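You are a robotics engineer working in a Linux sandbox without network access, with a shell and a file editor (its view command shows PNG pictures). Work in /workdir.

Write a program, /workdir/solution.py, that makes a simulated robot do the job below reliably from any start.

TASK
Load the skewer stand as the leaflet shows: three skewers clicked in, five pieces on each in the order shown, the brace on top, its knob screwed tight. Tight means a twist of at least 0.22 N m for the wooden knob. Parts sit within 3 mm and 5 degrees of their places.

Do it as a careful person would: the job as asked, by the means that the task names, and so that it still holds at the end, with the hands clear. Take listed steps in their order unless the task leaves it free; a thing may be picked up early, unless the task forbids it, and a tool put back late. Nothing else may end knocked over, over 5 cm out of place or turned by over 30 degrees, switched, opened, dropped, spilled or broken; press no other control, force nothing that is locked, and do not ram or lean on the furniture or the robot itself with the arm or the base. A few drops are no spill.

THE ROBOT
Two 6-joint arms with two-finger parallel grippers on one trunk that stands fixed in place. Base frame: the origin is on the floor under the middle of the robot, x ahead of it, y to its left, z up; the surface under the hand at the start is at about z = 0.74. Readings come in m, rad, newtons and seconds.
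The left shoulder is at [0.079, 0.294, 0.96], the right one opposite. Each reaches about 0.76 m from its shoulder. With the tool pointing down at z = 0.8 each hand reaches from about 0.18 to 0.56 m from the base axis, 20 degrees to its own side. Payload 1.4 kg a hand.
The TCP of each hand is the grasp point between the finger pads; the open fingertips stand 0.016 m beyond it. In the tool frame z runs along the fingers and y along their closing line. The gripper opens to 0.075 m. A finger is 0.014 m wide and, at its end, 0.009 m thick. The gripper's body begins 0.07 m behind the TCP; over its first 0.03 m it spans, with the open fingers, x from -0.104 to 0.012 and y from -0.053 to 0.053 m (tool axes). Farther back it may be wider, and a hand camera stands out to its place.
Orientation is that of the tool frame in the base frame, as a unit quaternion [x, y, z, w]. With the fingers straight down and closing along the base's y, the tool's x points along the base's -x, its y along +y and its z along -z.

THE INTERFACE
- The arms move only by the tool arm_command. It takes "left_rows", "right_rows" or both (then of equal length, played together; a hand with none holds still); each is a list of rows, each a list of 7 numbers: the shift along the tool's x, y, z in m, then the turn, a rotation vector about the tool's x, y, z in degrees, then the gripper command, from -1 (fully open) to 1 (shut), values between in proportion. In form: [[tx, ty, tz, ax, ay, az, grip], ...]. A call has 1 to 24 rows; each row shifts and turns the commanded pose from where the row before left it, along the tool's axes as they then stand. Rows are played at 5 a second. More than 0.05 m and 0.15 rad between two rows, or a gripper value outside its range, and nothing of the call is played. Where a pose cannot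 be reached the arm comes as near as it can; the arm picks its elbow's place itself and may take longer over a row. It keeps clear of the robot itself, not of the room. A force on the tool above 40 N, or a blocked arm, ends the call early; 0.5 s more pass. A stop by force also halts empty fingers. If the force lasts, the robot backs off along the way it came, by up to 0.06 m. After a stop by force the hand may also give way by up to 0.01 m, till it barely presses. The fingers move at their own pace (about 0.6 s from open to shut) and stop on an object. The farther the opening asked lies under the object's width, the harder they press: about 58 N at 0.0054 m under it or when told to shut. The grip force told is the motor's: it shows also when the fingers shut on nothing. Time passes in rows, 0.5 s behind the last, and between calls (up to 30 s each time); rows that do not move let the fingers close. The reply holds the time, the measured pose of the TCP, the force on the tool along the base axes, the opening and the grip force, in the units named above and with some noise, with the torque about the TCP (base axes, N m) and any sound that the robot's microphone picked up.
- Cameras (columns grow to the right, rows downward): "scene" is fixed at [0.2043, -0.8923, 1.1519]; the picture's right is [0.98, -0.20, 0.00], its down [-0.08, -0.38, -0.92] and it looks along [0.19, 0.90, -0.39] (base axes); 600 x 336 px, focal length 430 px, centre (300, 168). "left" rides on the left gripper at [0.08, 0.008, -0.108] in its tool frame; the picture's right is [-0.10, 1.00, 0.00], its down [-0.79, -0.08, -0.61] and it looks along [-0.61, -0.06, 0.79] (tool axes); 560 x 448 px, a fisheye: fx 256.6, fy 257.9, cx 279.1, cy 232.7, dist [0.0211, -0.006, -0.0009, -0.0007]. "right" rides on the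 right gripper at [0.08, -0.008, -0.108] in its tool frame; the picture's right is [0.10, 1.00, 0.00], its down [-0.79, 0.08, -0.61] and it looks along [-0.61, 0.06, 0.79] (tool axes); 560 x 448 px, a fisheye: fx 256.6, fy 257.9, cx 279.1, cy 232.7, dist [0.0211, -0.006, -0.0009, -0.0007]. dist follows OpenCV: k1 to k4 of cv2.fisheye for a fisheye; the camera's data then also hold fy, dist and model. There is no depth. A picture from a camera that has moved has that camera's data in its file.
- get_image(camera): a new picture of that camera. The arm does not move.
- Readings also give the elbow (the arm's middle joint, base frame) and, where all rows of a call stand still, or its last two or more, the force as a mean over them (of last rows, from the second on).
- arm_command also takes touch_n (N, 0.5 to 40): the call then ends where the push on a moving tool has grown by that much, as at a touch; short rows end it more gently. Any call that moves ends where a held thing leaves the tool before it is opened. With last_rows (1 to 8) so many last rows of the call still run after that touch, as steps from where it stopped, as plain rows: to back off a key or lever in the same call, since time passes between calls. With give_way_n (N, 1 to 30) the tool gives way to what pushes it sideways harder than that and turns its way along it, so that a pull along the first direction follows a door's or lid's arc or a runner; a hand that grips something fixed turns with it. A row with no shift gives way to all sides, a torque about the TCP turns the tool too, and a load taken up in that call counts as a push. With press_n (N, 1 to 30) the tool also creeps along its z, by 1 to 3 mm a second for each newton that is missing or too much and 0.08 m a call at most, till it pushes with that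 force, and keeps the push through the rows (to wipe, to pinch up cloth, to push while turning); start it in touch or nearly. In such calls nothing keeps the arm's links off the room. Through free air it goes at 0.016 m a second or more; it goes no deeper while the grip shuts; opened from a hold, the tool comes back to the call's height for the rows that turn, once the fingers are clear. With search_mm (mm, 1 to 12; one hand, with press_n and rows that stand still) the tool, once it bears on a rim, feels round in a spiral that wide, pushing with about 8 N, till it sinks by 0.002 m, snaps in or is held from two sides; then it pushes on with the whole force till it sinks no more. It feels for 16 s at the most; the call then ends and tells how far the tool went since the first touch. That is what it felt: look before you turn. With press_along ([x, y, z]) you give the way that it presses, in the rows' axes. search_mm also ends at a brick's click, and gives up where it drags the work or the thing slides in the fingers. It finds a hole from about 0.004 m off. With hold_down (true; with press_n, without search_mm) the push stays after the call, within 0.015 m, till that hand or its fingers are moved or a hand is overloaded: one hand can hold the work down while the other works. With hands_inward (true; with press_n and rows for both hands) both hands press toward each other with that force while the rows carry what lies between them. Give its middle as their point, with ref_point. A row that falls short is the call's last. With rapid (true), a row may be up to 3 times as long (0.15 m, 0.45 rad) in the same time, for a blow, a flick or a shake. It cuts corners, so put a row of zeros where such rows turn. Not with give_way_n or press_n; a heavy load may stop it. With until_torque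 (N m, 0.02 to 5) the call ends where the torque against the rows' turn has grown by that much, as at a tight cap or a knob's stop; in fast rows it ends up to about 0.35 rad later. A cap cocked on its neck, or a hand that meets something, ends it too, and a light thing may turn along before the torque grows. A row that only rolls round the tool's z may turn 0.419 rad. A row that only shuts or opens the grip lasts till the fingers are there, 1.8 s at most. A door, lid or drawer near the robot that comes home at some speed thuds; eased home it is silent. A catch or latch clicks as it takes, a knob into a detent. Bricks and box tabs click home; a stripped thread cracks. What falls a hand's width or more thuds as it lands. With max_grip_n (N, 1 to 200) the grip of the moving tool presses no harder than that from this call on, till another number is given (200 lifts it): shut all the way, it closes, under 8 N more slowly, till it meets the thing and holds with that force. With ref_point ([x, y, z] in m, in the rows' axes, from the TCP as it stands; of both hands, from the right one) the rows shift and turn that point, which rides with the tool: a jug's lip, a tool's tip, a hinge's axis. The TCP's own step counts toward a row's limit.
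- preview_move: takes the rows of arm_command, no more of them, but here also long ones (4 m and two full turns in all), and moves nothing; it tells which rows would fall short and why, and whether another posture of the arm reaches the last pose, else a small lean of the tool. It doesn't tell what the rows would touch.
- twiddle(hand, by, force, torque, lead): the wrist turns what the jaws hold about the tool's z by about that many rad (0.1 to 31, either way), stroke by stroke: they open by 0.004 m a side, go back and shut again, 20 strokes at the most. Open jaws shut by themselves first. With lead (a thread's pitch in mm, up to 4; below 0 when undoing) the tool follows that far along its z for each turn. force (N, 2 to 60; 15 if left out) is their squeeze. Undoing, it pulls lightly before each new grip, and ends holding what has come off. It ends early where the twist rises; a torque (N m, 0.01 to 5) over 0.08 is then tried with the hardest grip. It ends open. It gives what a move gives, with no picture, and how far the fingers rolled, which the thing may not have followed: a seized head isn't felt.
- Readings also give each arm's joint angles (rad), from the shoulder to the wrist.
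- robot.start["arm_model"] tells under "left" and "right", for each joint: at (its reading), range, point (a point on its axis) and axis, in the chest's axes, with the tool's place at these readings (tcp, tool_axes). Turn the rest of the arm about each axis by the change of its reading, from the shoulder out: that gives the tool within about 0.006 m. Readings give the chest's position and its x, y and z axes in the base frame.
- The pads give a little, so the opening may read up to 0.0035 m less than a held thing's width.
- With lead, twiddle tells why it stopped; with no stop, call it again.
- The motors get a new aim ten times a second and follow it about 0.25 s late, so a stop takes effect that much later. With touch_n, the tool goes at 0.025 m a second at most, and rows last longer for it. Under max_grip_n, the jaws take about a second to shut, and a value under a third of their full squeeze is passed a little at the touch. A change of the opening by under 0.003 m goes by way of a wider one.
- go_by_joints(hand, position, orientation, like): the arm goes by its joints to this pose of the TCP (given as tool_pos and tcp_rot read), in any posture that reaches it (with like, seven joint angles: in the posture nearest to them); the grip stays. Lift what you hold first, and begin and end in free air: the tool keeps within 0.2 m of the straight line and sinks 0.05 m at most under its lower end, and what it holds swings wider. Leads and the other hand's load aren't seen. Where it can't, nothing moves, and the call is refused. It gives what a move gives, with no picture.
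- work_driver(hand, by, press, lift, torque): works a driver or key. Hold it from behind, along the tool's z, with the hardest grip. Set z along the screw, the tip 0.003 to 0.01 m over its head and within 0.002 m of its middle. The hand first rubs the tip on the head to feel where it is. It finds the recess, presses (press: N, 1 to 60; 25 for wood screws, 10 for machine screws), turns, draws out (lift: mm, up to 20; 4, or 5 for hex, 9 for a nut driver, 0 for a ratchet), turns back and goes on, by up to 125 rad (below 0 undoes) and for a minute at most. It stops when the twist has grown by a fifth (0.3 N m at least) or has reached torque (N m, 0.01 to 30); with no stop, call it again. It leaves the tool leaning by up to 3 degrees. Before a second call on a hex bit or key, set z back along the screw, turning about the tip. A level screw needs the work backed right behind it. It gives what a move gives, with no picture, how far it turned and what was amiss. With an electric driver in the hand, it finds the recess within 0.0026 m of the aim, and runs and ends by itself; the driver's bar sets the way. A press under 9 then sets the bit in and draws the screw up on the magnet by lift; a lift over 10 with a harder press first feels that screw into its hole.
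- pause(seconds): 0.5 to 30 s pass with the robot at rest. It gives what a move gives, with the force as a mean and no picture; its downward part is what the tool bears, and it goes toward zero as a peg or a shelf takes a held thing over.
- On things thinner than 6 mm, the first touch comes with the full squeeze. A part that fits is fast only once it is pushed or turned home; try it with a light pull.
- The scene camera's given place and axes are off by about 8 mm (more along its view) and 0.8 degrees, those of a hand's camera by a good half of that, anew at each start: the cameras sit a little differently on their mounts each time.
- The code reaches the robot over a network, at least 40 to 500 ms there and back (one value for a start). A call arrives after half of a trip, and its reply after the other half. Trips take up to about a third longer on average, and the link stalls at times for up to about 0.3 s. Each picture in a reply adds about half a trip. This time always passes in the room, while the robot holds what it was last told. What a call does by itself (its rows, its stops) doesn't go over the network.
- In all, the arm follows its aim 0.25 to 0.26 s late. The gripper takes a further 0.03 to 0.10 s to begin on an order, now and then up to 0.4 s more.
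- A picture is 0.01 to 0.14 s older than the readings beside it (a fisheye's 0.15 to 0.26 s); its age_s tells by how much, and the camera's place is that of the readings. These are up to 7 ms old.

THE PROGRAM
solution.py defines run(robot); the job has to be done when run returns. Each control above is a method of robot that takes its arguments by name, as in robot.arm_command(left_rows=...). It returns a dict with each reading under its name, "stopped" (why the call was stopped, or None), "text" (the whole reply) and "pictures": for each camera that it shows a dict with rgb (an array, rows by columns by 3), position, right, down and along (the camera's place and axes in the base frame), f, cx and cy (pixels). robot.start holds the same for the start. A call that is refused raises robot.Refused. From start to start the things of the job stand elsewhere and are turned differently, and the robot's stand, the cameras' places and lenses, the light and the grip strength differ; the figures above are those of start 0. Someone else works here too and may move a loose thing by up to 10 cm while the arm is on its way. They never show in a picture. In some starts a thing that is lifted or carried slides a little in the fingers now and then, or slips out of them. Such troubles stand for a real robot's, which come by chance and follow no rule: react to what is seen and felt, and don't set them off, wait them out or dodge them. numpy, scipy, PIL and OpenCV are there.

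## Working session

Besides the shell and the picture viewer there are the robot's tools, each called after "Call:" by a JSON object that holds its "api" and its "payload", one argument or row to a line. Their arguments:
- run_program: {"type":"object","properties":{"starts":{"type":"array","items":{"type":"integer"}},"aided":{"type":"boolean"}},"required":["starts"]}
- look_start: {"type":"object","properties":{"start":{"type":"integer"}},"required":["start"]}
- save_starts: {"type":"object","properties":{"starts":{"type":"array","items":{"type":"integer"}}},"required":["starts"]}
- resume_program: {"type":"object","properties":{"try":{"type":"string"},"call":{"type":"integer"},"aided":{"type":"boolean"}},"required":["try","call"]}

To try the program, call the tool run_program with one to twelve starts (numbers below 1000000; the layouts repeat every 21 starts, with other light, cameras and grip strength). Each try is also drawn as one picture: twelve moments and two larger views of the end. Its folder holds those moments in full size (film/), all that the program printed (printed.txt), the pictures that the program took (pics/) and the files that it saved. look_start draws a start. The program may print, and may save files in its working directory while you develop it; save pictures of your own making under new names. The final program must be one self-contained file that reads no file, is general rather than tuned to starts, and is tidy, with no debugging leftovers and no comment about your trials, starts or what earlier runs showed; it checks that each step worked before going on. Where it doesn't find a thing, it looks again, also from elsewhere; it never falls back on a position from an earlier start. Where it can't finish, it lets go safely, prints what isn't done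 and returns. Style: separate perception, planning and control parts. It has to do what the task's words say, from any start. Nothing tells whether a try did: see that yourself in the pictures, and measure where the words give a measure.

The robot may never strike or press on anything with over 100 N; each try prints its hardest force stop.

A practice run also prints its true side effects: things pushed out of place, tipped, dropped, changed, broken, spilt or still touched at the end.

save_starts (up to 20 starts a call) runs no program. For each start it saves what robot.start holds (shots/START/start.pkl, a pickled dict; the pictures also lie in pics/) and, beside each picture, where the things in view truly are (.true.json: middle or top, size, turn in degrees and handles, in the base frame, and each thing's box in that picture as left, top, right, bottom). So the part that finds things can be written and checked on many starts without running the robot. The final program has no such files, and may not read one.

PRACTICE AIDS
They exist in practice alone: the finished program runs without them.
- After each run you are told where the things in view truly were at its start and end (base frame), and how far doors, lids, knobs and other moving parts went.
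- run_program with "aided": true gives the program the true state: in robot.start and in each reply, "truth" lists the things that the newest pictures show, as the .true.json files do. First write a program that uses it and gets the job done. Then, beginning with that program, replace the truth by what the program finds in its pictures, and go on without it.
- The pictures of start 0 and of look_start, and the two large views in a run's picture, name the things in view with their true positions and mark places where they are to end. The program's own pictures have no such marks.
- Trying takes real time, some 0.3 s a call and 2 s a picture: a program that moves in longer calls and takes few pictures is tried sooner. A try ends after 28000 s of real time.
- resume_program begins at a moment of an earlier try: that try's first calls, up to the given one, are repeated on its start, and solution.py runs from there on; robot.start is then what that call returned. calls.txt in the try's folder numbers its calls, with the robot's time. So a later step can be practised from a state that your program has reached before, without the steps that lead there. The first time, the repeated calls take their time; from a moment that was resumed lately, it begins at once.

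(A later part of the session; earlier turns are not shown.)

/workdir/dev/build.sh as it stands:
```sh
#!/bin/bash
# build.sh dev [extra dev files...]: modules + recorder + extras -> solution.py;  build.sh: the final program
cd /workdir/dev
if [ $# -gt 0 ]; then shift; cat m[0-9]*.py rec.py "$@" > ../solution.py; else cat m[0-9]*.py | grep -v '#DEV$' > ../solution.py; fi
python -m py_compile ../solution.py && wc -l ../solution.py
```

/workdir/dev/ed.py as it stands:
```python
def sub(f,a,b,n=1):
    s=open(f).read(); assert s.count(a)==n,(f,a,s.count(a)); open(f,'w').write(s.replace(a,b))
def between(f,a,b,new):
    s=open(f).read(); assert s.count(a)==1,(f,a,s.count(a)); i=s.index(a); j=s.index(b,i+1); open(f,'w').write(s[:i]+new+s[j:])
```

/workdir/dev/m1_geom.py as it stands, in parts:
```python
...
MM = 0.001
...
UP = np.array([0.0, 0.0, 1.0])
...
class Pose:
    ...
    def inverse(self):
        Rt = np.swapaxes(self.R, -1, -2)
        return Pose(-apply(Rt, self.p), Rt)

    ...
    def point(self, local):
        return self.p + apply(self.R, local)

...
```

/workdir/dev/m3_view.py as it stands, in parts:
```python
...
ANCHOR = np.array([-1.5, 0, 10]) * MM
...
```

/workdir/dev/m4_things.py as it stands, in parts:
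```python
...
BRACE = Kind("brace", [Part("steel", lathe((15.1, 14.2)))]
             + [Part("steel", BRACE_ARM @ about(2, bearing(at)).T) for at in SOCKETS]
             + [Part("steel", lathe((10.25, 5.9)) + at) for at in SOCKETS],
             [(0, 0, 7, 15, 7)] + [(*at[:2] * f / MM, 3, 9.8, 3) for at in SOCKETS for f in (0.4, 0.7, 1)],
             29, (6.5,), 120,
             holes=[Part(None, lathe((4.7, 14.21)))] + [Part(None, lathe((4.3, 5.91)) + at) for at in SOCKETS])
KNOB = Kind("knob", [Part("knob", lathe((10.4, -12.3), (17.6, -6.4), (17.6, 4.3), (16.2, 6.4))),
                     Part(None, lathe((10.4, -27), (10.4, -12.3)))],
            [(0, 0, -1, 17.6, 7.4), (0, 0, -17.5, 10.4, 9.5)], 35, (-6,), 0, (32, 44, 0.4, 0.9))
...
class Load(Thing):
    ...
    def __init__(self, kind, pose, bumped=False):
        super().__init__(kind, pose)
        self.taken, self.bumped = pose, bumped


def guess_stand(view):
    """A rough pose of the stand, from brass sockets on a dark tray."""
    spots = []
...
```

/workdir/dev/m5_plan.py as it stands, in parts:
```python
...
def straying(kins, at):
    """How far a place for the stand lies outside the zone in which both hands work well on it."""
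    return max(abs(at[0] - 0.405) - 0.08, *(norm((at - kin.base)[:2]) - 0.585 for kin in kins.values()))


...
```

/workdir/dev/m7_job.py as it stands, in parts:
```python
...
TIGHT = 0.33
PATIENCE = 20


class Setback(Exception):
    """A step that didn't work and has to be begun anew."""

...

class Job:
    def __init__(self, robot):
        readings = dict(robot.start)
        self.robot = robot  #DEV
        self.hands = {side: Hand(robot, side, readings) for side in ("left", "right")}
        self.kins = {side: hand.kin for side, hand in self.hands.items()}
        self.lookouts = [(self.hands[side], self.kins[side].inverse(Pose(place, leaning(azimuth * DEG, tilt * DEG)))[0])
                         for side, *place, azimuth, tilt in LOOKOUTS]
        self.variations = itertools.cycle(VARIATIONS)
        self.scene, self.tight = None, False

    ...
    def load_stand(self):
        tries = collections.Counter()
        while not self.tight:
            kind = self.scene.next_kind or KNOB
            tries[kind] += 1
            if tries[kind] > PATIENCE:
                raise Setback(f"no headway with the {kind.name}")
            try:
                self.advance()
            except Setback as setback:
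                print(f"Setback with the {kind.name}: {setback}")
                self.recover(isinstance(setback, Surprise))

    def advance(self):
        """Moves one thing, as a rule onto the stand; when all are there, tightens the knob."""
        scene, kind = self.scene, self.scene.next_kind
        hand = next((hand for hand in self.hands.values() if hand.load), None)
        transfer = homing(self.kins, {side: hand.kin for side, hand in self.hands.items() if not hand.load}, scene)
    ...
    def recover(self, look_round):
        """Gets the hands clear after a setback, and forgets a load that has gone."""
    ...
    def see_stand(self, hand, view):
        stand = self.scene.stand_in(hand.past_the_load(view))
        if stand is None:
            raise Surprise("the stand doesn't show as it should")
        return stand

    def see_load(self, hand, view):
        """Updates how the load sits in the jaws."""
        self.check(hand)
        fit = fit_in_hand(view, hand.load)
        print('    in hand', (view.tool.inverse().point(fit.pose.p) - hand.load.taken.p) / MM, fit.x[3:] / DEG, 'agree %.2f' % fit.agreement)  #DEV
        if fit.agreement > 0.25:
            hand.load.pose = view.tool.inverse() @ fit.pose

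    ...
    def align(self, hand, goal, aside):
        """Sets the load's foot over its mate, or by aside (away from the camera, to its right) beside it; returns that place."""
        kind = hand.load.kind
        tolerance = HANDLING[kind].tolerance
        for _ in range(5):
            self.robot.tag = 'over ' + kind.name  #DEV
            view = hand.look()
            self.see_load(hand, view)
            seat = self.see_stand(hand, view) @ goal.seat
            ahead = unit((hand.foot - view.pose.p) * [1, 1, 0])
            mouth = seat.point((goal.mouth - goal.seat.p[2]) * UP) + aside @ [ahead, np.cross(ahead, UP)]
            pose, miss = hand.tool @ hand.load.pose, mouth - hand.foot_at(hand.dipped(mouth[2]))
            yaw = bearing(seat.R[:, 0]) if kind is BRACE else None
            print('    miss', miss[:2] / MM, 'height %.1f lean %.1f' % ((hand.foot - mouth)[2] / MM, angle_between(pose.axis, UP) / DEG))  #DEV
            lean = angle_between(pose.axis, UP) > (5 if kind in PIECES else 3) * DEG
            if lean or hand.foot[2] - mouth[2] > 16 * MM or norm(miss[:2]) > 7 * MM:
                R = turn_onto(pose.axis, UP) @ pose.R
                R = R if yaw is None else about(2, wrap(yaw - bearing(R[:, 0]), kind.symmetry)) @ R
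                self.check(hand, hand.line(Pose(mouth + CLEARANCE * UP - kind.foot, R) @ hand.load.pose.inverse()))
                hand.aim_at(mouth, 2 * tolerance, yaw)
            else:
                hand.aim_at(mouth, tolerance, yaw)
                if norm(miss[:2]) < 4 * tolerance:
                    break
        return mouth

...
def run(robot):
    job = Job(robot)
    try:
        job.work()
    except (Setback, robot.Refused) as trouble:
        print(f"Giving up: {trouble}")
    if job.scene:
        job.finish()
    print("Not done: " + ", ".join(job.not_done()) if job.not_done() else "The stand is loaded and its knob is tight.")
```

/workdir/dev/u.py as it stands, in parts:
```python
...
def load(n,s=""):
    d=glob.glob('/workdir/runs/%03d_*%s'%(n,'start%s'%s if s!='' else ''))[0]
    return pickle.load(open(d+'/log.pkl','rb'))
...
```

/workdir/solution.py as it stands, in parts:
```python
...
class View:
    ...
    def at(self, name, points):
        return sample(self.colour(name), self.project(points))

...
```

```bash
cd /workdir/dev; sed -n 331,660p m4_things.py
```

```text
        for kin, error in zip(arms, errors):
            own = np.array([view.kin is kin for view in views])
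            tool = kin.true_pose(q[own], error)
            tools.p[own], tools.R[own] = tool.p, tool.R
        return errors, (tools @ mounts).nudged(strays.reshape(-1, 6) * slack), places.nudged(moves.reshape(-1, 6) * freedom)

    def misses(x):
        _, cameras, poses = unpack(x)
        relative = (cameras[:, None].inverse() @ poses[None])[seen_in, part_of]
        return np.sum(unit(relative.point(points)) * planes, 1)

    start = np.concatenate([*(kin.error / Kinematics.ERROR_SPREAD for kin in arms), np.zeros(6 * len(views + landmarks))])
    errors, cameras, poses = unpack(descend(misses, start, reach, len(points))[0])
    for kin, error in zip(arms, errors):
        kin.error = error
    for i, view in enumerate(views):
        view.pose = cameras[i]
    for j, mark in enumerate(landmarks):
        mark.pose = poses[j]


def calibrate(views):
    """Finds the arms' joint errors from the survey.

    Returns the poses of the stand and the boards, and whether the stand kept its place all through the views.
    """
    parts, guesses, matches = RIM_PARTS + SOCKET_PARTS, [], []
    for i, view in enumerate(views):
        guess = guess_stand(view)
        fit = guess and fit_from_afar(view, parts, guess, (0.02, 4 * DEG), (12, 8, 4, 2))
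        if fit and fit.agreement > 0.55:
            guesses.append(guess)
            matches.append((i, 0, trace(view, fit.pose, parts, 2)))
    arms = list(dict.fromkeys(views[i].kin for i, *_ in matches))
    if len(arms) < 2:
        return None, {}, False
    stand = Landmark(parts, on_table(np.median([guess.p for guess in guesses], 0), bearing(guesses[0].R[:, 0])))
    for reach in (60, 4):
        adjust(views, [stand], arms, reach, matches)
    pose, boards = register(views, stand, arms)
    print('    steady', [round(fit_pose([views[i]], parts, pose, (MM, MM, 1e-5, 1e-5), (2,)).agreement, 2) for i, *_ in matches])  #DEV
    return pose, boards, all(fit_pose([views[i]], parts, pose, (MM, MM, 1e-5, 1e-5), (2,)).agreement > 0.3 for i, *_ in matches)


def register(views, stand, arms=()):
    """Makes the views agree on the stand (a landmark), the boards and the pieces; returns the first two's poses."""
    boards = {name: find_board(views, name) for name in BOARD_SIZES}
    boards = {name: Landmark(board_parts(name), pose) for name, pose in boards.items() if pose}
    landmarks = [stand, *boards.values()]
    adjust(views, landmarks, arms, 6)
    for kind, at, shown in gather(views, PIECES, stand.pose)[:15]:
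        fit = max((fit_pose(shown, kind.parts, Pose(at, about(2, yaw * DEG)), (0.006, 0.005, 1e-4, 25 * DEG), (5, 3))
                   for yaw in ((0, 30, 60) if kind.symmetry else (0,))), key=lambda fit: fit.support)
        if len(shown) > 2 and fit.agreement > 0.6:
            landmarks.append(Landmark(kind.parts, fit.pose, (0.02, 3 * MM, 1e-4, 5 * DEG)))
    for reach in (3, 2):
        adjust(views, landmarks, arms, reach)
    return stand.pose, {name: board.pose for name, board in boards.items()}


def colour_share(views, kind, pose):
    """How much of a thing's middle shows its colour in most views; not a number where it is out of sight."""
    points = pose.points(0.6 * kind.parts[0].body)
    shares = [view.at(kind.name, points[view.sees(points)]).mean() for view in views if view.sees(points).mean() > 0.7]
    return np.median(shares) if shares else np.nan


def refit(view, kind, pose, spread, frame=None):
    """A thing from close by; spread is how far it may have shifted (mm) and turned (degrees) in frame."""
    spread = np.array(spread) * np.repeat([MM, DEG], 3)
    return track(view, kind.close_up(view, pose), pose, frame or Pose(pose.p), spread, kind in PIECES)


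def fit_in_hand(view, load):
    """How a thing sits in the jaws: mostly as it was taken, but it may have slid down or pivoted."""
    tool, pose = view.tool, view.tool @ load.taken
    across = unit(np.cross(tool.R[:, 1], pose.axis))
    grip = Pose(tool.point(ANCHOR), np.transpose([across, np.cross(pose.axis, across), pose.axis]))

    def best(starts, spread):
        fits = [refit(view, load.kind, grip @ Pose(-drop * MM * UP, about(1, pivot * DEG) @ about(2, twist * DEG))
                      @ grip.inverse() @ pose, spread, grip) for pivot, drop, twist in starts]
        return max(fits, key=lambda fit: fit.agreement)

    if load.kind is SKEWER:
        fit = best([(0, 0, 0)], (1.2, 1, 1.5, 2, 3, 1) if load.bumped else (1.2, 1, 5, 2, 0.7, 1))
    else:
        fit = best([(0, 0, twist) for twist in ((0, -11, 11, -22, 22) if load.kind is BRACE else (0,))], (1.8, 1.5, 3, 3, 4, 6))
    if fit.agreement < 0.62:
        slid = best([(0, 8, 0), (0, 16, 0), (-12, 0, 0), (12, 0, 0), (-26, 0, 0), (26, 0, 0)], (3, 1.5, 5, 3, 8, 10))
        fit = slid if slid.agreement > fit.agreement + 0.1 else fit
    return fit


class Scene:
    """What is known of the table: the fixed things, the loose ones, what the stand carries and the grasps tried so far."""

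    def __init__(self, views, stand, boards):
        self.stand, self.boards = stand, boards
        self.leaflet = find_leaflet(views, stand)
        self.loose, self.fitted, self.tried = [], [], []
        self.take_stock(views)

    def with_stand_at(self, pose):
        """The scene once the stand, with whatever lies in its tray, has been carried to pose."""
        scene, carry = copy.copy(self), pose @ self.stand.inverse()
        scene.stand = pose
        scene.loose = [Thing(thing.kind, carry @ thing.pose) if self.in_tray(thing.pose.p) else thing for thing in self.loose]
        return scene

    def in_tray(self, at):
        return norm((at - self.stand.p)[:2]) < 0.1

    def of_kind(self, kind):
        return [thing for thing in self.loose if thing.kind is kind]

    def lacking(self, kind):
        """How many things of a kind are yet to go on the stand."""
        return WANTED[kind] - sum(thing.kind is kind for thing in self.fitted)

    @property
    def next_kind(self):
        return next((kind for kind in WANTED if self.lacking(kind)), None)

    def seats(self, kind):
        """Where on the stand, in its frame, the things of a kind that are lacking belong."""
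        if kind in (BRACE, KNOB):
            return [(SHOULDER_TOP if kind is BRACE else BRACE_TOP) * UP - kind.foot]
        return [at + self.stack_top(socket) * UP - kind.foot * (kind in PIECES) for socket, at in enumerate(SOCKETS)
                if all(thing.kind is not kind for thing in self.on_socket(socket))]

    def on_socket(self, socket):
        """The skewer and the pieces on a socket, from the bottom up."""
        return [thing for thing in self.fitted if norm(thing.pose.p[:2] - SOCKETS[socket, :2]) < 0.01]

    def stack_top(self, socket):
        return COLLAR_TOP + sum(thing.kind.height for thing in self.on_socket(socket)[1:])

    def brace_on_peg(self):
        return any(norm(thing.pose.p - (self.boards["wood"] @ PEG).p) < 0.015 for thing in self.of_kind(BRACE))

    def over_edge(self, at, names=tuple(BOARD_SIZES)):
        """How far a point lies outside the nearest board, seen from above."""
        return min((abs(self.boards[name].inverse().point(at)[:2]) - np.array(BOARD_SIZES[name]) * MM / 2).max()
                   for name in names)

    def by_edge(self, at):
        """Whether a thing near at has a board's edge, the tray's rim or a socket to lean on."""
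        from_rim = norm((at - self.stand.p)[:2]) - 0.104
        return min(abs(self.over_edge(at)), abs(from_rim), norm((at - self.stand.points(SOCKETS))[:, :2]).min() - 0.01) < 0.022

    def levels(self, at):
        """The heights of the surfaces on which a thing near at may rest, the lowest first."""
        if self.in_tray(at):
            return [TABLE + TRAY]
        return [TABLE] * int(self.over_edge(at) > -0.012) + [TABLE + BOARD] * int(self.over_edge(at) < 0.008)

    def settled(self, pose):
        """The pose with a slight tilt taken out: what doesn't lean clearly, or has no edge to lean on, lies flat."""
        upright, limit = np.sign(pose.axis[2]) * UP, (9 if self.by_edge(pose.p) else 16) * DEG
        flat = Pose(pose.p, turn_onto(pose.axis, upright) @ pose.R)
        return flat if angle_between(pose.axis, upright) < limit else pose

    def grounded(self, view, kind, pose):
        """The pose, slid along the line of sight (which one view tells least well) toward resting on what is below."""
        bottom, sight = pose.points(kind.body)[:, 2].min(), unit(pose.p - view.pose.p)
        gap = min((bottom - level for level in self.levels(pose.p)), key=abs)
        return pose.shifted(-gap * sight[2] / (0.25 + sight[2] ** 2) * sight) if kind.skin and abs(gap) < 0.009 else pose

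    def stand_parts(self):
        """The outline of the stand as it now is."""
        parts = RIM_PARTS + POST_PARTS
        for socket, at in enumerate(SOCKETS):
            count, collar = len(self.on_socket(socket)), at + COLLAR_TOP * UP
            shaft = Part(None, SHAFT + collar, self.stack_top(socket) + 6 * MM)
            bare = Part("steel", SKEWER.parts[0].body + collar)
            parts = parts + ([SOCKET_PARTS[socket]], [shaft, bare], [shaft])[min(count, 2)]
        if not self.lacking(BRACE):
            parts = [part for part in parts if part is not POST_PARTS[2]] + [Part(None, lathe((3.65, 170), (3.65, 181.9)))]
            parts += [Part(part.material, part.body + SHOULDER_TOP * UP) for part in BRACE.parts]
        return parts

    def stand_in(self, view):
        """The stand's pose as one view has it, or None if it isn't where it was."""
        fit = fit_pose([self.past_the_stacks(view)], self.stand_parts(), self.stand,
                       (4 * MM, 3 * MM, 0.25 * DEG, 0.25 * DEG), (8, 4, 2, 2))
        print('    stand', fit.x[:3] / MM, fit.x[3:] / DEG, 'agree %.2f' % fit.agreement)  #DEV
        return fit.pose if fit.agreement > 0.35 else None

    def past_the_stacks(self, view):
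        """The view without the pieces on the skewers."""
        return view.without([(self.stand @ thing.pose).points(1.1 * thing.kind.body)
                             for thing in self.fitted if thing.kind in PIECES])

    def past_the_stand(self, view):
        """The view without the stand's post, its sockets and what it carries."""
        bodies = [part.body for part in POST_PARTS + SOCKET_PARTS]
        bodies += [thing.pose.points(1.15 * part.body) for thing in self.fitted for part in thing.kind.parts]
        return view.without([self.stand.points(body) for body in bodies])

    def past_the_others(self, view, thing):
        """The view without the stand, the pieces that lie nearer than a thing, and a board that it lies behind."""
        at, sight = thing.pose.p, thing.pose.p - view.pose.p
        bodies = [other.pose.points(1.15 * other.kind.body) for other in self.loose
                  if other.kind.skin and norm(other.pose.p - view.pose.p) < norm(sight) - 0.01]
        ahead = at - unit(sight) * (0.015 + 0.01 / max(abs(unit(sight)[2]), 0.2))
        for name, pose in self.boards.items():
            if self.over_edge(at, [name]) > 0.012 and self.over_edge(ahead, [name]) < 0:
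                near = pose.inverse().point(at)
                bodies.append(pose.points(np.clip(board_parts(name)[0].body, near - 0.06, near + 0.06)))
        return self.past_the_stand(view).without(bodies)

    def renew(self, views):
        """Finds everything anew, from views that cover the table."""
        self.follow_stand(views)
        masked = [self.past_the_stacks(view) for view in views]
        self.stand, boards = register(masked, Landmark(self.stand_parts(), self.stand, (0.01, 1e-5, 1e-5, DEG)))
        self.boards.update(boards)
        for view, registered in zip(views, masked):
            view.pose = registered.pose
        self.take_stock(views)

    def follow_stand(self, views):
        """Finds the stand again, wherever it has been moved to."""
        def pattern(x, y):
            return np.sign(0.105 - np.hypot(x, y)) * (np.hypot(x, y) < 0.125)

        middle = best_match(*plan_view(views, "dark", 0.012, 0.004), pattern, 0.13, [0.0])[1].p
        guesses = [on_table(middle, bearing(self.stand.R[:, 0]) + yaw * DEG) for yaw in range(-48, 61, 12)]
        fits = [fit_pose(views, self.stand_parts(), guess, (0.008, 1e-5, 1e-5, 5 * DEG), (8, 4, 2))
                for guess in [self.stand, *guesses]]
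        best = max(fits, key=lambda fit: fit.support * (1 + 0.1 * (fit is fits[0])))
        print('    follow stand', (best.pose.p - self.stand.p) / MM, [round(fit.agreement, 2) for fit in fits])  #DEV
        if best.agreement > 0.3:
            self.stand = best.pose

    def take_stock(self, views):
        """Finds all the loose things anew, and any piece that has fallen onto its skewer."""
        kind = self.next_kind
        if kind in PIECES:
            self.fitted += [Thing(kind, Pose(at)) for at in self.seats(kind)
                            if colour_share(views, kind, self.stand @ Pose(at)) > 0.5]
        views, known = [self.past_the_stand(view) for view in views], self.loose
        self.loose = find_brace(views) if self.lacking(BRACE) else []
        if self.lacking(SKEWER):
            self.loose += find_skewers(views, self.boards["wood"])
        for kinds in (PIECES, [KNOB]):
            self.look_for(views, kinds)
        for thing in known:
            if len(self.of_kind(thing.kind)) < self.lacking(thing.kind) and self._vacant(thing.kind, thing.pose.p):
                self.loose.append(thing)

    def look_for(self, views, kinds):
        """Adds the pieces or the knob that the views show where none is known."""
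        finds = []
        for kind, at, shown in gather(views, [kind for kind in kinds if self.lacking(kind)], self.stand):
            paper = self.leaflet.inverse().point(at)
            if (paper[0] < 0.005 or abs(paper[1]) > 0.22) and self._vacant(kind, at):
                score, pose = resting_poses(shown[:5], kind, at, self.levels(at), self.by_edge(at))[0]
                finds.append((score + 0.1 * len(shown[:4]), score, Thing(kind, self.settled(pose))))
        for attested, score, thing in sorted(finds, key=lambda find: -find[0]):
            surplus = len(self.of_kind(thing.kind)) >= self.lacking(thing.kind)
            if (score > 0.9 if surplus else attested > 0.8) and self._vacant(thing.kind, thing.pose.p):
                self.loose.append(thing)
                print('    new', thing.kind.name, thing.pose.p / MM, 'tilt %.0f score %.2f %.0f' % (angle_between(thing.pose.axis, UP) / DEG, score, (attested - score) * 10))  #DEV

    def _vacant(self, kind, at):
        return all(norm((thing.pose.p - at)[:2]) > (0.032 if kind is KNOB else 0.022)
                   for thing in self.loose if thing.kind.skin or thing.kind is kind)

    def update(self, view):
        """Drops the things that a view shows to be gone, and adds those that it shows anew."""
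        view = self.past_the_stand(view)
        near = sorted((thing for thing in self.loose if thing.kind.skin), key=lambda thing: norm(thing.pose.p - view.pose.p))
        unhidden = view
        for thing in near:
            if colour_share([unhidden], thing.kind, thing.pose) < 0.1 and norm(thing.pose.p - view.pose.p) < 0.33:
                print('    gone', thing.kind.name, thing.pose.p / MM)  #DEV
                self.loose.remove(thing)
            else:
                unhidden = unhidden.without([thing.pose.points(thing.kind.body)])
        self.look_for([view], PIECES + [KNOB])

    def examine(self, view, thing):
        """Refits a loose thing from close by, and drops it if it isn't there or is something else."""
        kind, view = thing.kind, self.past_the_others(view, thing)
        spread = (5, 5, 2, 1, 1, 1) if kind is SKEWER else (5, 5, 2, 4, 4, 5)
        starts = [thing.pose]
        if kind.skin:
            spots = [at for _, at in spot(view, [kind]) if norm(at - thing.pose.p) < 0.03]
            at = min(spots, key=lambda at: norm(at - thing.pose.p), default=thing.pose.p)
            starts += [kind.like(pose, thing.pose)
                       for _, pose in resting_poses([view], kind, at, self.levels(at), self.by_edge(at))]
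        fits = [refit(view, kind, start, spread) for start in starts]
        print('    ways', ['%.0f: %.2f' % (angle_between(fit.pose.axis, UP) / DEG, fit.agreement) for fit in fits])  #DEV

        def merit(fit):
            unpropped = 0.5 < abs(fit.pose.axis[2]) < 0.96 and not self.by_edge(fit.pose.p)
            return fit.agreement + 0.07 * (fit is fits[0]) + 0.15 * (hole_evidence([view], kind, fit.pose) - unpropped)

        fit = max(fits, key=merit)
        was = thing.pose  #DEV
        thing.pose = fit.pose if kind is BRACE else self.grounded(view, kind, self.settled(fit.pose))
        print('    examine', (thing.pose.p - was.p) / MM, 'tilt %.0f agree %.2f' % (angle_between(fit.pose.axis, UP) / DEG, fit.agreement))  #DEV
        outline = silhouette(view, fit.pose, 0.85 * kind.body)[1]
        looks = [piece for piece in PIECES if kind in PIECES and self.lacking(piece) and piece.matches(view, outline)]
        if fit.agreement < 0.3 or looks and kind not in looks:
            print('    looks', [k.name for k in looks], view.skin(outline))  #DEV
            self.loose.remove(thing)
            self.loose += [Thing(other, thing.pose) for other in looks if other is not kind]

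    def shows(self, view, thing):
        """Whether a view bears out that a thing is in its place on the stand."""
        pose = (self.stand_in(view) or self.stand) @ thing.pose
        if thing.kind.skin:
            share = colour_share([view], thing.kind, pose)
            print('    shows', share)  #DEV
            return not share < 0.2
        fit = refit(view, thing.kind, pose, (1, 1, 2, 2, 2, 2))
        print('    shows', fit.x[:3] / MM, fit.x[3:] / DEG, 'agree %.2f' % fit.agreement)  #DEV
        return fit.agreement > 0.25
```

```bash
cd /workdir/dev; sed -n 1,30p m1_geom.py; cat m2_kin.py; cat t66.py
```

```text
"""Loads the skewer stand: three skewers, five pieces on each, the brace and its knob.

Parts of this file: geometry, arm kinematics, perception, planning, control, and the job itself.
Lengths are in metres, angles in radians unless a name says otherwise.
"""
import collections
import contextlib
import copy
import itertools

import cv2
import numpy as np
from scipy.optimize import least_squares
from scipy.sparse.csgraph import dijkstra
from scipy.spatial.transform import Rotation

# ======================================================================================
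# Geometry
# ======================================================================================

MM = 0.001
DEG = np.pi / 180
UP = np.array([0.0, 0.0, 1.0])


def norm(v):
    return np.linalg.norm(v, axis=-1)


def unit(v):
# ======================================================================================
# Arm kinematics
# ======================================================================================

class Kinematics:
    """Closed-form kinematics of one arm, with a model of how its true pose differs from its readings."""

    JOINT_AXES = (2, 1, 1, 1, 0, 2)
    SQUARE = np.array([0, 0, np.pi / 2, np.pi / 2, np.pi / 2, 0])
    ERROR_SPREAD = np.r_[np.array([1.5, 1.5, 1.5, 2.5, 2.5, 4.0, 0.3, 0.3, 0.8]) * DEG, [10 * MM] * 3]

    def __init__(self, model, chest):
        self.joints = [i for i, axis in enumerate(model["axis"]) if any(axis)]
        at, limits, points, axes = (np.array(model[k], float)[self.joints]
                                    for k in ("at", "range", "point", "axis"))
        self.low, self.high = limits.T
        self.start = Pose(model["tcp"] + chest, nearest_rotation(np.transpose(model["tool_axes"])))
        carried, hinge, self.sign = Pose(np.zeros(3)), [], np.ones(6)
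        for i in range(6):
            hinge.append(carried.point(points[i] + chest))
            self.sign[i] = np.sign(apply(carried.R, axes[i])[self.JOINT_AXES[i]])
            R = turn(unit(axes[i]) * (self.SQUARE[i] - at[i]))
            carried = carried @ Pose((np.eye(3) - R) @ (points[i] + chest), R)
        tool = carried @ self.start
        wrist = np.array([hinge[5][0], hinge[5][1], hinge[4][2]])
        self.base = hinge[0]
        self.links = np.diff([*hinge[:4], wrist], axis=0) * [1, 0, 1]
        self.flange = Pose(tool.p - wrist, tool.R)
        self.error = np.zeros(len(self.ERROR_SPREAD))

    def _plane(self, q):
        """Joint turns, and shoulder, elbow, forearm's end and wrist in the arm's upright plane."""
        t = (q - self.SQUARE) * self.sign
        pitch = np.concatenate([0 * t[..., :1], np.cumsum(t[..., 1:4], -1)], -1)
        return t, pitch[..., 3], np.cumsum(apply(about(1, pitch), self.links), -2)

    @staticmethod
    def stretch(q):
        """From 0 for a well bent elbow to 1 for one so straight that the arm no longer follows its commands closely."""
        return ramp(q[..., 2], 0.95, 0.55)

    def forward(self, q):
        t, pitch, corners = self._plane(q)
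        swing = about(2, t[..., 0])
        R = swing @ about(1, pitch) @ about(0, t[..., 4]) @ about(2, t[..., 5])
        return Pose(self.base + apply(swing, corners[..., 3, :]), R) @ self.flange

    def forearm(self, q):
        """Points along the forearm and the wrist."""
        t, _, corners = self._plane(q)
        blend = np.array([[0, 0.5, 0.5, 0], [0, 0.25, 0.75, 0], [0, 0, 1, 0], [0, 0, 0, 1]])
        return Pose(self.base + self.error[9:], about(2, t[..., 0])).points(blend @ corners)

    def inverse(self, tool):
        """Joint angles for tool poses, and how far inside its limits each posture is (below 0: out of reach)."""
        wrist = tool @ self.flange.inverse()
        swing = bearing(wrist.p - self.base)
        M = about(2, -swing) @ wrist.R
        pitch = np.arctan2(M[..., 0, 2], M[..., 2, 2])
        side = -np.arcsin(np.clip(M[..., 1, 2], -1, 1))
        roll = np.arctan2(M[..., 1, 0], M[..., 1, 1])
        d = apply(about(2, -swing), wrist.p - self.base) - self.links[0] - apply(about(1, pitch), self.links[3])
        upper, fore, span = norm(self.links[1]), norm(self.links[2]), norm(d)
        bend = np.arccos(np.clip((span ** 2 - upper ** 2 - fore ** 2) / (2 * upper * fore), -1, 1))
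        rest = np.arctan2(self.links[1:3, 0], self.links[1:3, 2])
        shoulder = (np.arctan2(d[..., 0], d[..., 2]) - rest[0]
                    - np.arctan2(fore * np.sin(bend), upper + fore * np.cos(bend)))
        elbow = bend - rest[1] + rest[0]
        t = np.stack([swing, shoulder, elbow, pitch - shoulder - elbow, side, roll], -1)
        q = self.SQUARE + wrap(t) * self.sign
        room = np.minimum(q - self.low, self.high - q).min(-1)
        return q, np.minimum(room, 8 * (upper + fore - span))

    def body_gap(self, q):
        """How far the gripper and its camera are from where the robot halts them for the sake of its own body."""
        centres = self.forward(q).points([[-0.041, 0, -0.049], [0.072, 0, -0.122]])
        outside = centres[..., ::2] - [0.165, 0.86]
        from_stand = norm(np.maximum(outside, 0)) + np.minimum(outside.max(-1), 0) - [0.07, 0.021]
        return np.minimum(from_stand.min(-1), norm((centres[..., 1, :] - self.base)[..., :2]) - 0.079)

    def play(self, q, error=None):
        """True joint angles minus readings: fixed offsets, and sag under the arm's own weight."""
        error = self.error if error is None else error
        _, pitch, corners = self._plane(q)
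        out = corners[..., 0]
        hand = out[..., 3] - 0.08 * np.sin(pitch)
        centres = np.stack([(out[..., 0] + out[..., 1]) / 2, (out[..., 1] + out[..., 2]) / 2, hand], -1)
        weights = np.triu([[14.0, 10.0, 15.0]] * 3)
        torque = ((centres[..., None, :] - out[..., :3, None]) * weights).sum(-1) - [7.0, 5.5, 0.8]
        sag = np.zeros(np.shape(q))
        sag[..., 1:4] = torque * error[6:9] * self.sign[1:4]
        return error[:6] + sag

    def true_pose(self, q, error=None):
        error = self.error if error is None else error
        return self.forward(q + self.play(q, error)).shifted(error[9:])

    def readings_for(self, tool):
        """The readings at which the tool truly has the given poses, and the room left to the limits."""
        q, room = self.inverse(tool.shifted(-self.error[9:]))
        q = q - self.play(q - self.play(q))
        return q, np.min([room + 0.05 * (room > 0), self.inverse(self.forward(q))[1], 0.035 + 14 * self.body_gap(q)], 0)


from off import *
K,S=cached(0)
S.loose=[];S.boards={k:v.shifted([0,0,-0.5]) for k,v in S.boards.items()};S.leaflet=S.leaflet.shifted([0.5,0,0])
def worst(kind,fitted):
    S.fitted=fitted;hold,awk=holds(kind);O=Obstacles(S);w=[]
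    for g in open_goals(S,kind):
        w.append([(placing(k,O,kind,hold,g)[2]+awk).min() for k in K.values()])
    return np.array(w)
sk=[Thing(SKEWER,Pose(a+COLLAR_TOP*UP)) for a in SOCKETS]
for y in (0.03,-0.02,-0.07,-0.12,-0.17,-0.22):
    line=''
    for x in np.arange(0.27,0.58,0.03):
        S.stand=on_table([x,y]);a=worst(SKEWER,[]);b=worst(PIECES[1],sk);c=worst(BRACE,sk);d=worst(KNOB,sk+[Thing(BRACE,Pose(SHOULDER_TOP*UP))])
        st=best_stroke(K,S,S.stand.p+0.2*UP)
        line+=' |%3.1f %3.1f %3.1f %3.1f'%(a[:,1].max(),b.min(1).max(),max(c[:,1].max(),d[:,1].max()),st[2] if st else 0)
    print('%5.2f'%y,line)
```

```bash
cd /workdir/dev; python - <<'E'
from ed import *
sub('m7_job.py',"""            self.see_load(hand, view)
            seat = self.see_stand(hand, view) @ goal.seat
""","""            self.see_load(hand, view)
            if kind in (BRACE, KNOB) and hand.load.pose.inverse().point(ANCHOR) @ hand.load.across > 8 * MM:
                raise Setback("it sits at the very edge of the fingers")
            seat = self.see_stand(hand, view) @ goal.seat
""")
E
grep -n "ANCHOR" m1_geom.py m3_view.py | head; sed -n 1,140p m3_view.py
```

```text
m3_view.py:6:ANCHOR = np.array([-1.5, 0, 10]) * MM
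# ======================================================================================
# Perception: pictures, outlines and model fitting
# ======================================================================================

IMAGE_RADIUS = 270
ANCHOR = np.array([-1.5, 0, 10]) * MM
FINGER_OUTLINE = np.array([[-31.1, 0.7, -13.4], [-17.9, -0.3, 1.0], [-5.7, -0.7, 12.3], [-4.1, -0.7, 14.0],
                           [4.8, -0.5, 14.0], [6.3, 1.5, 15.6], [5.3, 5.4, -1.3], [5.7, 7.0, -11.6],
                           [5.2, 16.6, -33.7]]) * MM
FINGER_ROOT = np.array([[-75, 0, -52], [5, 0, -45], [5, 28, -55]]) * MM


def sample(image, uv):
    flat = np.asarray(uv, np.float32).reshape(-1, 2)
    pad = -len(flat) % 256
    grid = np.pad(flat, ((0, pad), (0, 0))).reshape(-1, 256, 2)
    values = cv2.remap(image, grid, None, cv2.INTER_LINEAR).reshape((-1,) + image.shape[2:])
    return values[:len(flat)].reshape(np.shape(uv)[:-1] + image.shape[2:])


def blank(mask, rim):
    rim = rim.round().astype(np.int32)
    cv2.fillPoly(mask, [rim], 0)
    cv2.polylines(mask, [rim], True, 0, 3)


def camera_pose(picture):
    axes = np.transpose([picture["right"], picture["down"], picture["along"]])
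    return Pose(picture["position"], nearest_rotation(axes))


class View:
    """One fisheye picture of a hand camera: its optics, its pose and its colour classes."""

    def __init__(self, picture, kin, q, mount, gap):
        self.image = np.asarray(picture["rgb"], np.float32)
        self.focal = np.array([picture["f"], picture["fy"]])
        self.centre = np.array([picture["cx"], picture["cy"]])
        self.bend = np.r_[picture["dist"][::-1], 1.0]
        self.kin, self.q, self.gap = kin, q, gap
        grey = self.image[385:445, 230:330].mean((0, 1))
        level = np.log(cv2.GaussianBlur(self.image, (0, 0), 0.7) + 3) - np.log(grey + 3)
        red, yellow = level[..., 0] - level[..., 1], level[..., 1] - level[..., 2] - 0.02
        self.hue, self.chroma, self.light = np.arctan2(yellow, red) / DEG, np.hypot(red, yellow), level.mean(2)
        self.classes = {}
        self.remount(mount)

    def remount(self, mount):
        self.mount, self.pose = mount, self.kin.true_pose(self.q) @ mount
        self.free = self._past_the_gripper()

    def _past_the_gripper(self):
        free = np.zeros(self.light.shape, np.uint8)
        cv2.circle(free, tuple(int(c) for c in self.centre), IMAGE_RADIUS, 1, -1)
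        free[:3], free[338:] = 0, 0
        for side in (-1, 1):
            finger = (np.vstack([FINGER_OUTLINE, FINGER_ROOT]) + [0, self.gap / 2, 0]) * [1, side, 1]
            blank(free, cv2.convexHull(self.pixels(self.mount.inverse().points(finger)).astype(np.float32)))
        return free.astype(np.float32)

    def without(self, bodies):
        """This view, with whatever the convex bodies cover left out."""
        view = copy.copy(self)
        view.free = self.free.copy()
        for body in bodies:
            rim = silhouette(self, Pose(np.zeros(3)), body)[1]
            if norm(rim - self.centre).min() < IMAGE_RADIUS:
                blank(view.free, rim)
        return view

    @property
    def tool(self):
        return self.pose @ self.mount.inverse()

    def pixels(self, local):
        off_axis = norm(local[..., :2]) + 1e-12
        angle = np.arctan2(off_axis, local[..., 2])
        radius = angle * np.polyval(self.bend, np.minimum(angle, 1.3) ** 2)
        return local[..., :2] * (radius / off_axis)[..., None] * self.focal + self.centre

    def project(self, points):
        return self.pixels((np.asarray(points) - self.pose.p) @ self.pose.R)

    def rays(self, uv):
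        flat = (np.asarray(uv, float) - self.centre) / self.focal
        angle = radius = norm(flat) + 1e-12
        for _ in range(5):
            angle = radius / np.polyval(self.bend, angle ** 2)
        local = np.concatenate([flat * (np.sin(angle) / radius)[..., None], np.cos(angle)[..., None]], -1)
        return local @ self.pose.R.T

    def on_level(self, uv, height):
        """Where the rays through uv meet the level plane at height."""
        rays, eye = self.rays(uv), self.pose.p
        return eye + rays * ((height - eye[2]) / np.minimum(rays[..., 2], -0.02))[..., None]

    def sees(self, points):
        return sample(self.free, self.project(points)) > 0.99

    def at(self, name, points):
        return sample(self.colour(name), self.project(points))

    def colour(self, name):
        """How much each pixel looks like the named material, from 0 to 1."""
        if name not in self.classes:
            self.classes[name] = MATERIALS[name](self).astype(np.float32)
        return self.classes[name]

    def tinted(self, hues, chromas):
        return ramp(self.hue, *hues[:2]) * ramp(self.hue, *hues[:1:-1]) * ramp(self.chroma, *chromas)

    def skin(self, pixels):
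        """The hue and the chroma of the patch that the pixels span, apart from where it is dazzling or glossy."""
        hull = cv2.fillConvexPoly(np.zeros_like(self.free), cv2.convexHull(pixels.astype(np.int32)), 1)
        inside = hull * self.free > 0
        if not inside.any():
            return np.nan, np.nan
        peak = self.image[inside].max(1)
        return np.median(self.hue[inside][peak <= max(250, np.percentile(peak, 15))]), np.percentile(self.chroma[inside], 80)

    def blobs(self, name, least=12):
        """The pixels of each patch of a material."""
        mask = (self.colour(name) * self.free > 0.5).astype(np.uint8)
        count, labels, stats, _ = cv2.connectedComponentsWithStats(mask, connectivity=4)
        return [np.argwhere(labels[y:y + h, x:x + w] == i)[:, ::-1] + [x, y]
                for i, (x, y, w, h, area) in enumerate(stats) if i and area >= least]


def light_wood(view):
    """The wooden board has the table's hue, but is more golden than the table, even in a glare."""
    wooden = view.tinted((38, 45, 64, 72), (0.1, 0.14))
    golden = np.log(np.maximum(view.chroma * np.sin(view.hue * DEG), 0.01)) + 0.5 * view.light
    return wooden * ramp(golden - np.median(np.r_[golden[wooden * view.free > 0.5], 0]), 0.14, 0.32)


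MATERIALS = {
    "onion": lambda v: v.tinted((-80, -60, -8, 4), (0.10, 0.2)),
    "pork": lambda v: v.tinted((-5, 5, 28, 38), (0.12, 0.22)) * ramp(v.chroma, 0.56, 0.44),
    "sausage": lambda v: v.tinted((-5, 5, 30, 40), (0.28, 0.42)),
    "pickle": lambda v: v.tinted((78, 86, 115, 130), (0.22, 0.42)),
```

```bash
cd /workdir/dev; python - <<'E'
from ed import *
sub('m7_job.py',"""            if kind in (BRACE, KNOB) and hand.load.pose.inverse().point(ANCHOR) @ hand.load.across > 8 * MM:
""","""            if kind in (BRACE, KNOB) and hand.load.barely_held:
""")
sub('m4_things.py',"""        self.taken, self.bumped = pose, bumped
""","""        self.taken, self.bumped = pose, bumped

    @property
    def barely_held(self):
        """Whether its axis passes outside the fingertips."""
        return self.pose.point(self.pose.inverse().point(ANCHOR) * UP)[0] > 6.5 * MM
""")
sub('m7_job.py',"""                self.recover(isinstance(setback, Surprise))
""","""                self.recover(isinstance(setback, Surprise))
            except MISREADINGS as fault:
                import traceback; traceback.print_exc()  #DEV
                print(f"Lost track of the {kind.name}: {fault}")
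                self.recover(True)
""")
sub('m7_job.py',"""class Job:
    def __init__(self, robot):
""","""# What the fits raise when a picture shows nothing of what they expect.
MISREADINGS = (ValueError, IndexError, ArithmeticError, cv2.error)


class Job:
    def __init__(self, robot):
""")
sub('m7_job.py',"""    except (Setback, robot.Refused) as trouble:
""","""    except (Setback, robot.Refused, *MISREADINGS) as trouble:
        import traceback; traceback.print_exc()  #DEV
""")
E
python t66.py; ./build.sh dev
```

```text
 0.03  |0.1 1.7 0.2 3.3 |0.1 1.2 0.2 3.3 |0.2 1.1 0.2 3.5 |0.3 1.2 0.3 3.3 |0.3 1.2 0.4 3.5 |0.4 1.3 0.5 2.6 |0.7 1.3 0.7 2.6 |1.0 1.3 1.0 1.9 |1.5 1.5 1.2 1.6 |2.1 1.6 2.0 0.0 |3.3 1.8 3.1 0.0
-0.02  |0.1 1.6 0.1 3.5 |0.0 1.2 0.1 3.3 |0.1 1.1 0.2 3.3 |0.1 1.2 0.2 3.5 |0.2 1.2 0.2 3.5 |0.3 1.3 0.3 2.4 |0.4 1.3 0.5 2.3 |0.5 1.3 0.6 2.1 |0.9 1.5 0.8 1.4 |1.1 1.6 1.1 0.0 |1.9 1.7 2.4 0.0
-0.07  |0.1 1.8 0.1 3.3 |0.0 1.2 0.1 3.3 |0.0 1.1 0.1 3.3 |0.0 1.1 0.2 3.3 |0.1 1.1 0.2 3.3 |0.1 1.3 0.2 3.5 |0.3 1.3 0.3 2.8 |0.4 1.5 0.5 2.4 |0.5 1.6 0.7 2.1 |0.8 1.7 1.0 1.4 |1.0 1.9 1.5 0.0
-0.12  |0.1 1.6 0.1 3.5 |0.0 1.3 0.1 3.3 |0.0 1.1 0.1 3.3 |0.0 1.1 0.1 3.5 |0.0 1.1 0.2 3.3 |0.1 1.1 0.2 3.3 |0.1 1.3 0.2 3.3 |0.3 1.5 0.3 2.4 |0.4 1.8 0.5 2.3 |0.6 1.9 0.7 1.7 |0.8 2.2 0.9 0.0
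-0.17  |0.1 1.6 0.1 3.5 |0.0 1.3 0.1 3.3 |0.0 1.1 0.1 3.3 |0.0 1.1 0.1 3.5 |0.0 1.1 0.1 3.5 |0.0 1.1 0.2 3.3 |0.1 1.2 0.2 3.3 |0.2 1.4 0.3 2.8 |0.3 1.5 0.4 2.6 |0.4 1.8 0.6 2.3 |0.6 2.0 0.9 1.6
-0.22  |0.1 1.5 0.1 3.5 |0.0 1.3 0.1 3.5 |0.0 1.1 0.1 3.3 |0.0 1.0 0.1 3.3 |0.0 1.0 0.1 3.3 |0.0 1.1 0.1 3.5 |0.0 1.1 0.2 3.5 |0.1 1.3 0.2 3.5 |0.3 1.5 0.3 2.4 |0.4 1.5 0.5 2.4 |0.5 1.8 0.8 1.7
2348 ../solution.py  File "<stdin>", line 6
    ""","""        self.taken, self.bumped = pose, bumped
        ^^^^^^^^^^^^^^^^^^^^^^^^^^^^^^^^^^^^^^^^^^^^^^^^^
SyntaxError: invalid syntax. Perhaps you forgot a comma?
```

```bash
cd /workdir/dev; python - <<'E'
from ed import *
sub('m7_job.py',"""            if kind in (BRACE, KNOB) and hand.load.pose.inverse().point(ANCHOR) @ hand.load.across > 8 * MM:
""","""            if kind in (BRACE, KNOB) and hand.load.barely_held:
""")
sub('m4_things.py',"""        self.taken, self.bumped = pose, bumped
""",'''        self.taken, self.bumped = pose, bumped

    @property
    def barely_held(self):
        """Whether its axis passes outside the fingertips."""
        return self.pose.point(self.pose.inverse().point(ANCHOR) * UP)[0] > 6.5 * MM
''')
sub('m7_job.py',"""                self.recover(isinstance(setback, Surprise))
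""","""                self.recover(isinstance(setback, Surprise))
            except MISREADINGS as fault:
                import traceback; traceback.print_exc()  #DEV
                print(f"Lost track of the {kind.name}: {fault}")
                self.recover(True)
""")
sub('m7_job.py',"""PATIENCE = 20

""","""PATIENCE = 20
# What the fits raise when a picture shows nothing of what they expect.
MISREADINGS = (ValueError, IndexError, ArithmeticError, cv2.error)

""")
sub('m7_job.py',"""    except (Setback, robot.Refused) as trouble:
""","""    except (Setback, robot.Refused, *MISREADINGS) as trouble:
        import traceback; traceback.print_exc()  #DEV
""")
sub('m5_plan.py',"max(abs(at[0] - 0.405) - 0.08,","max(0.275 - at[0], at[0] - 0.5,")
E
./build.sh dev
```

```text
2360 ../solution.py
```

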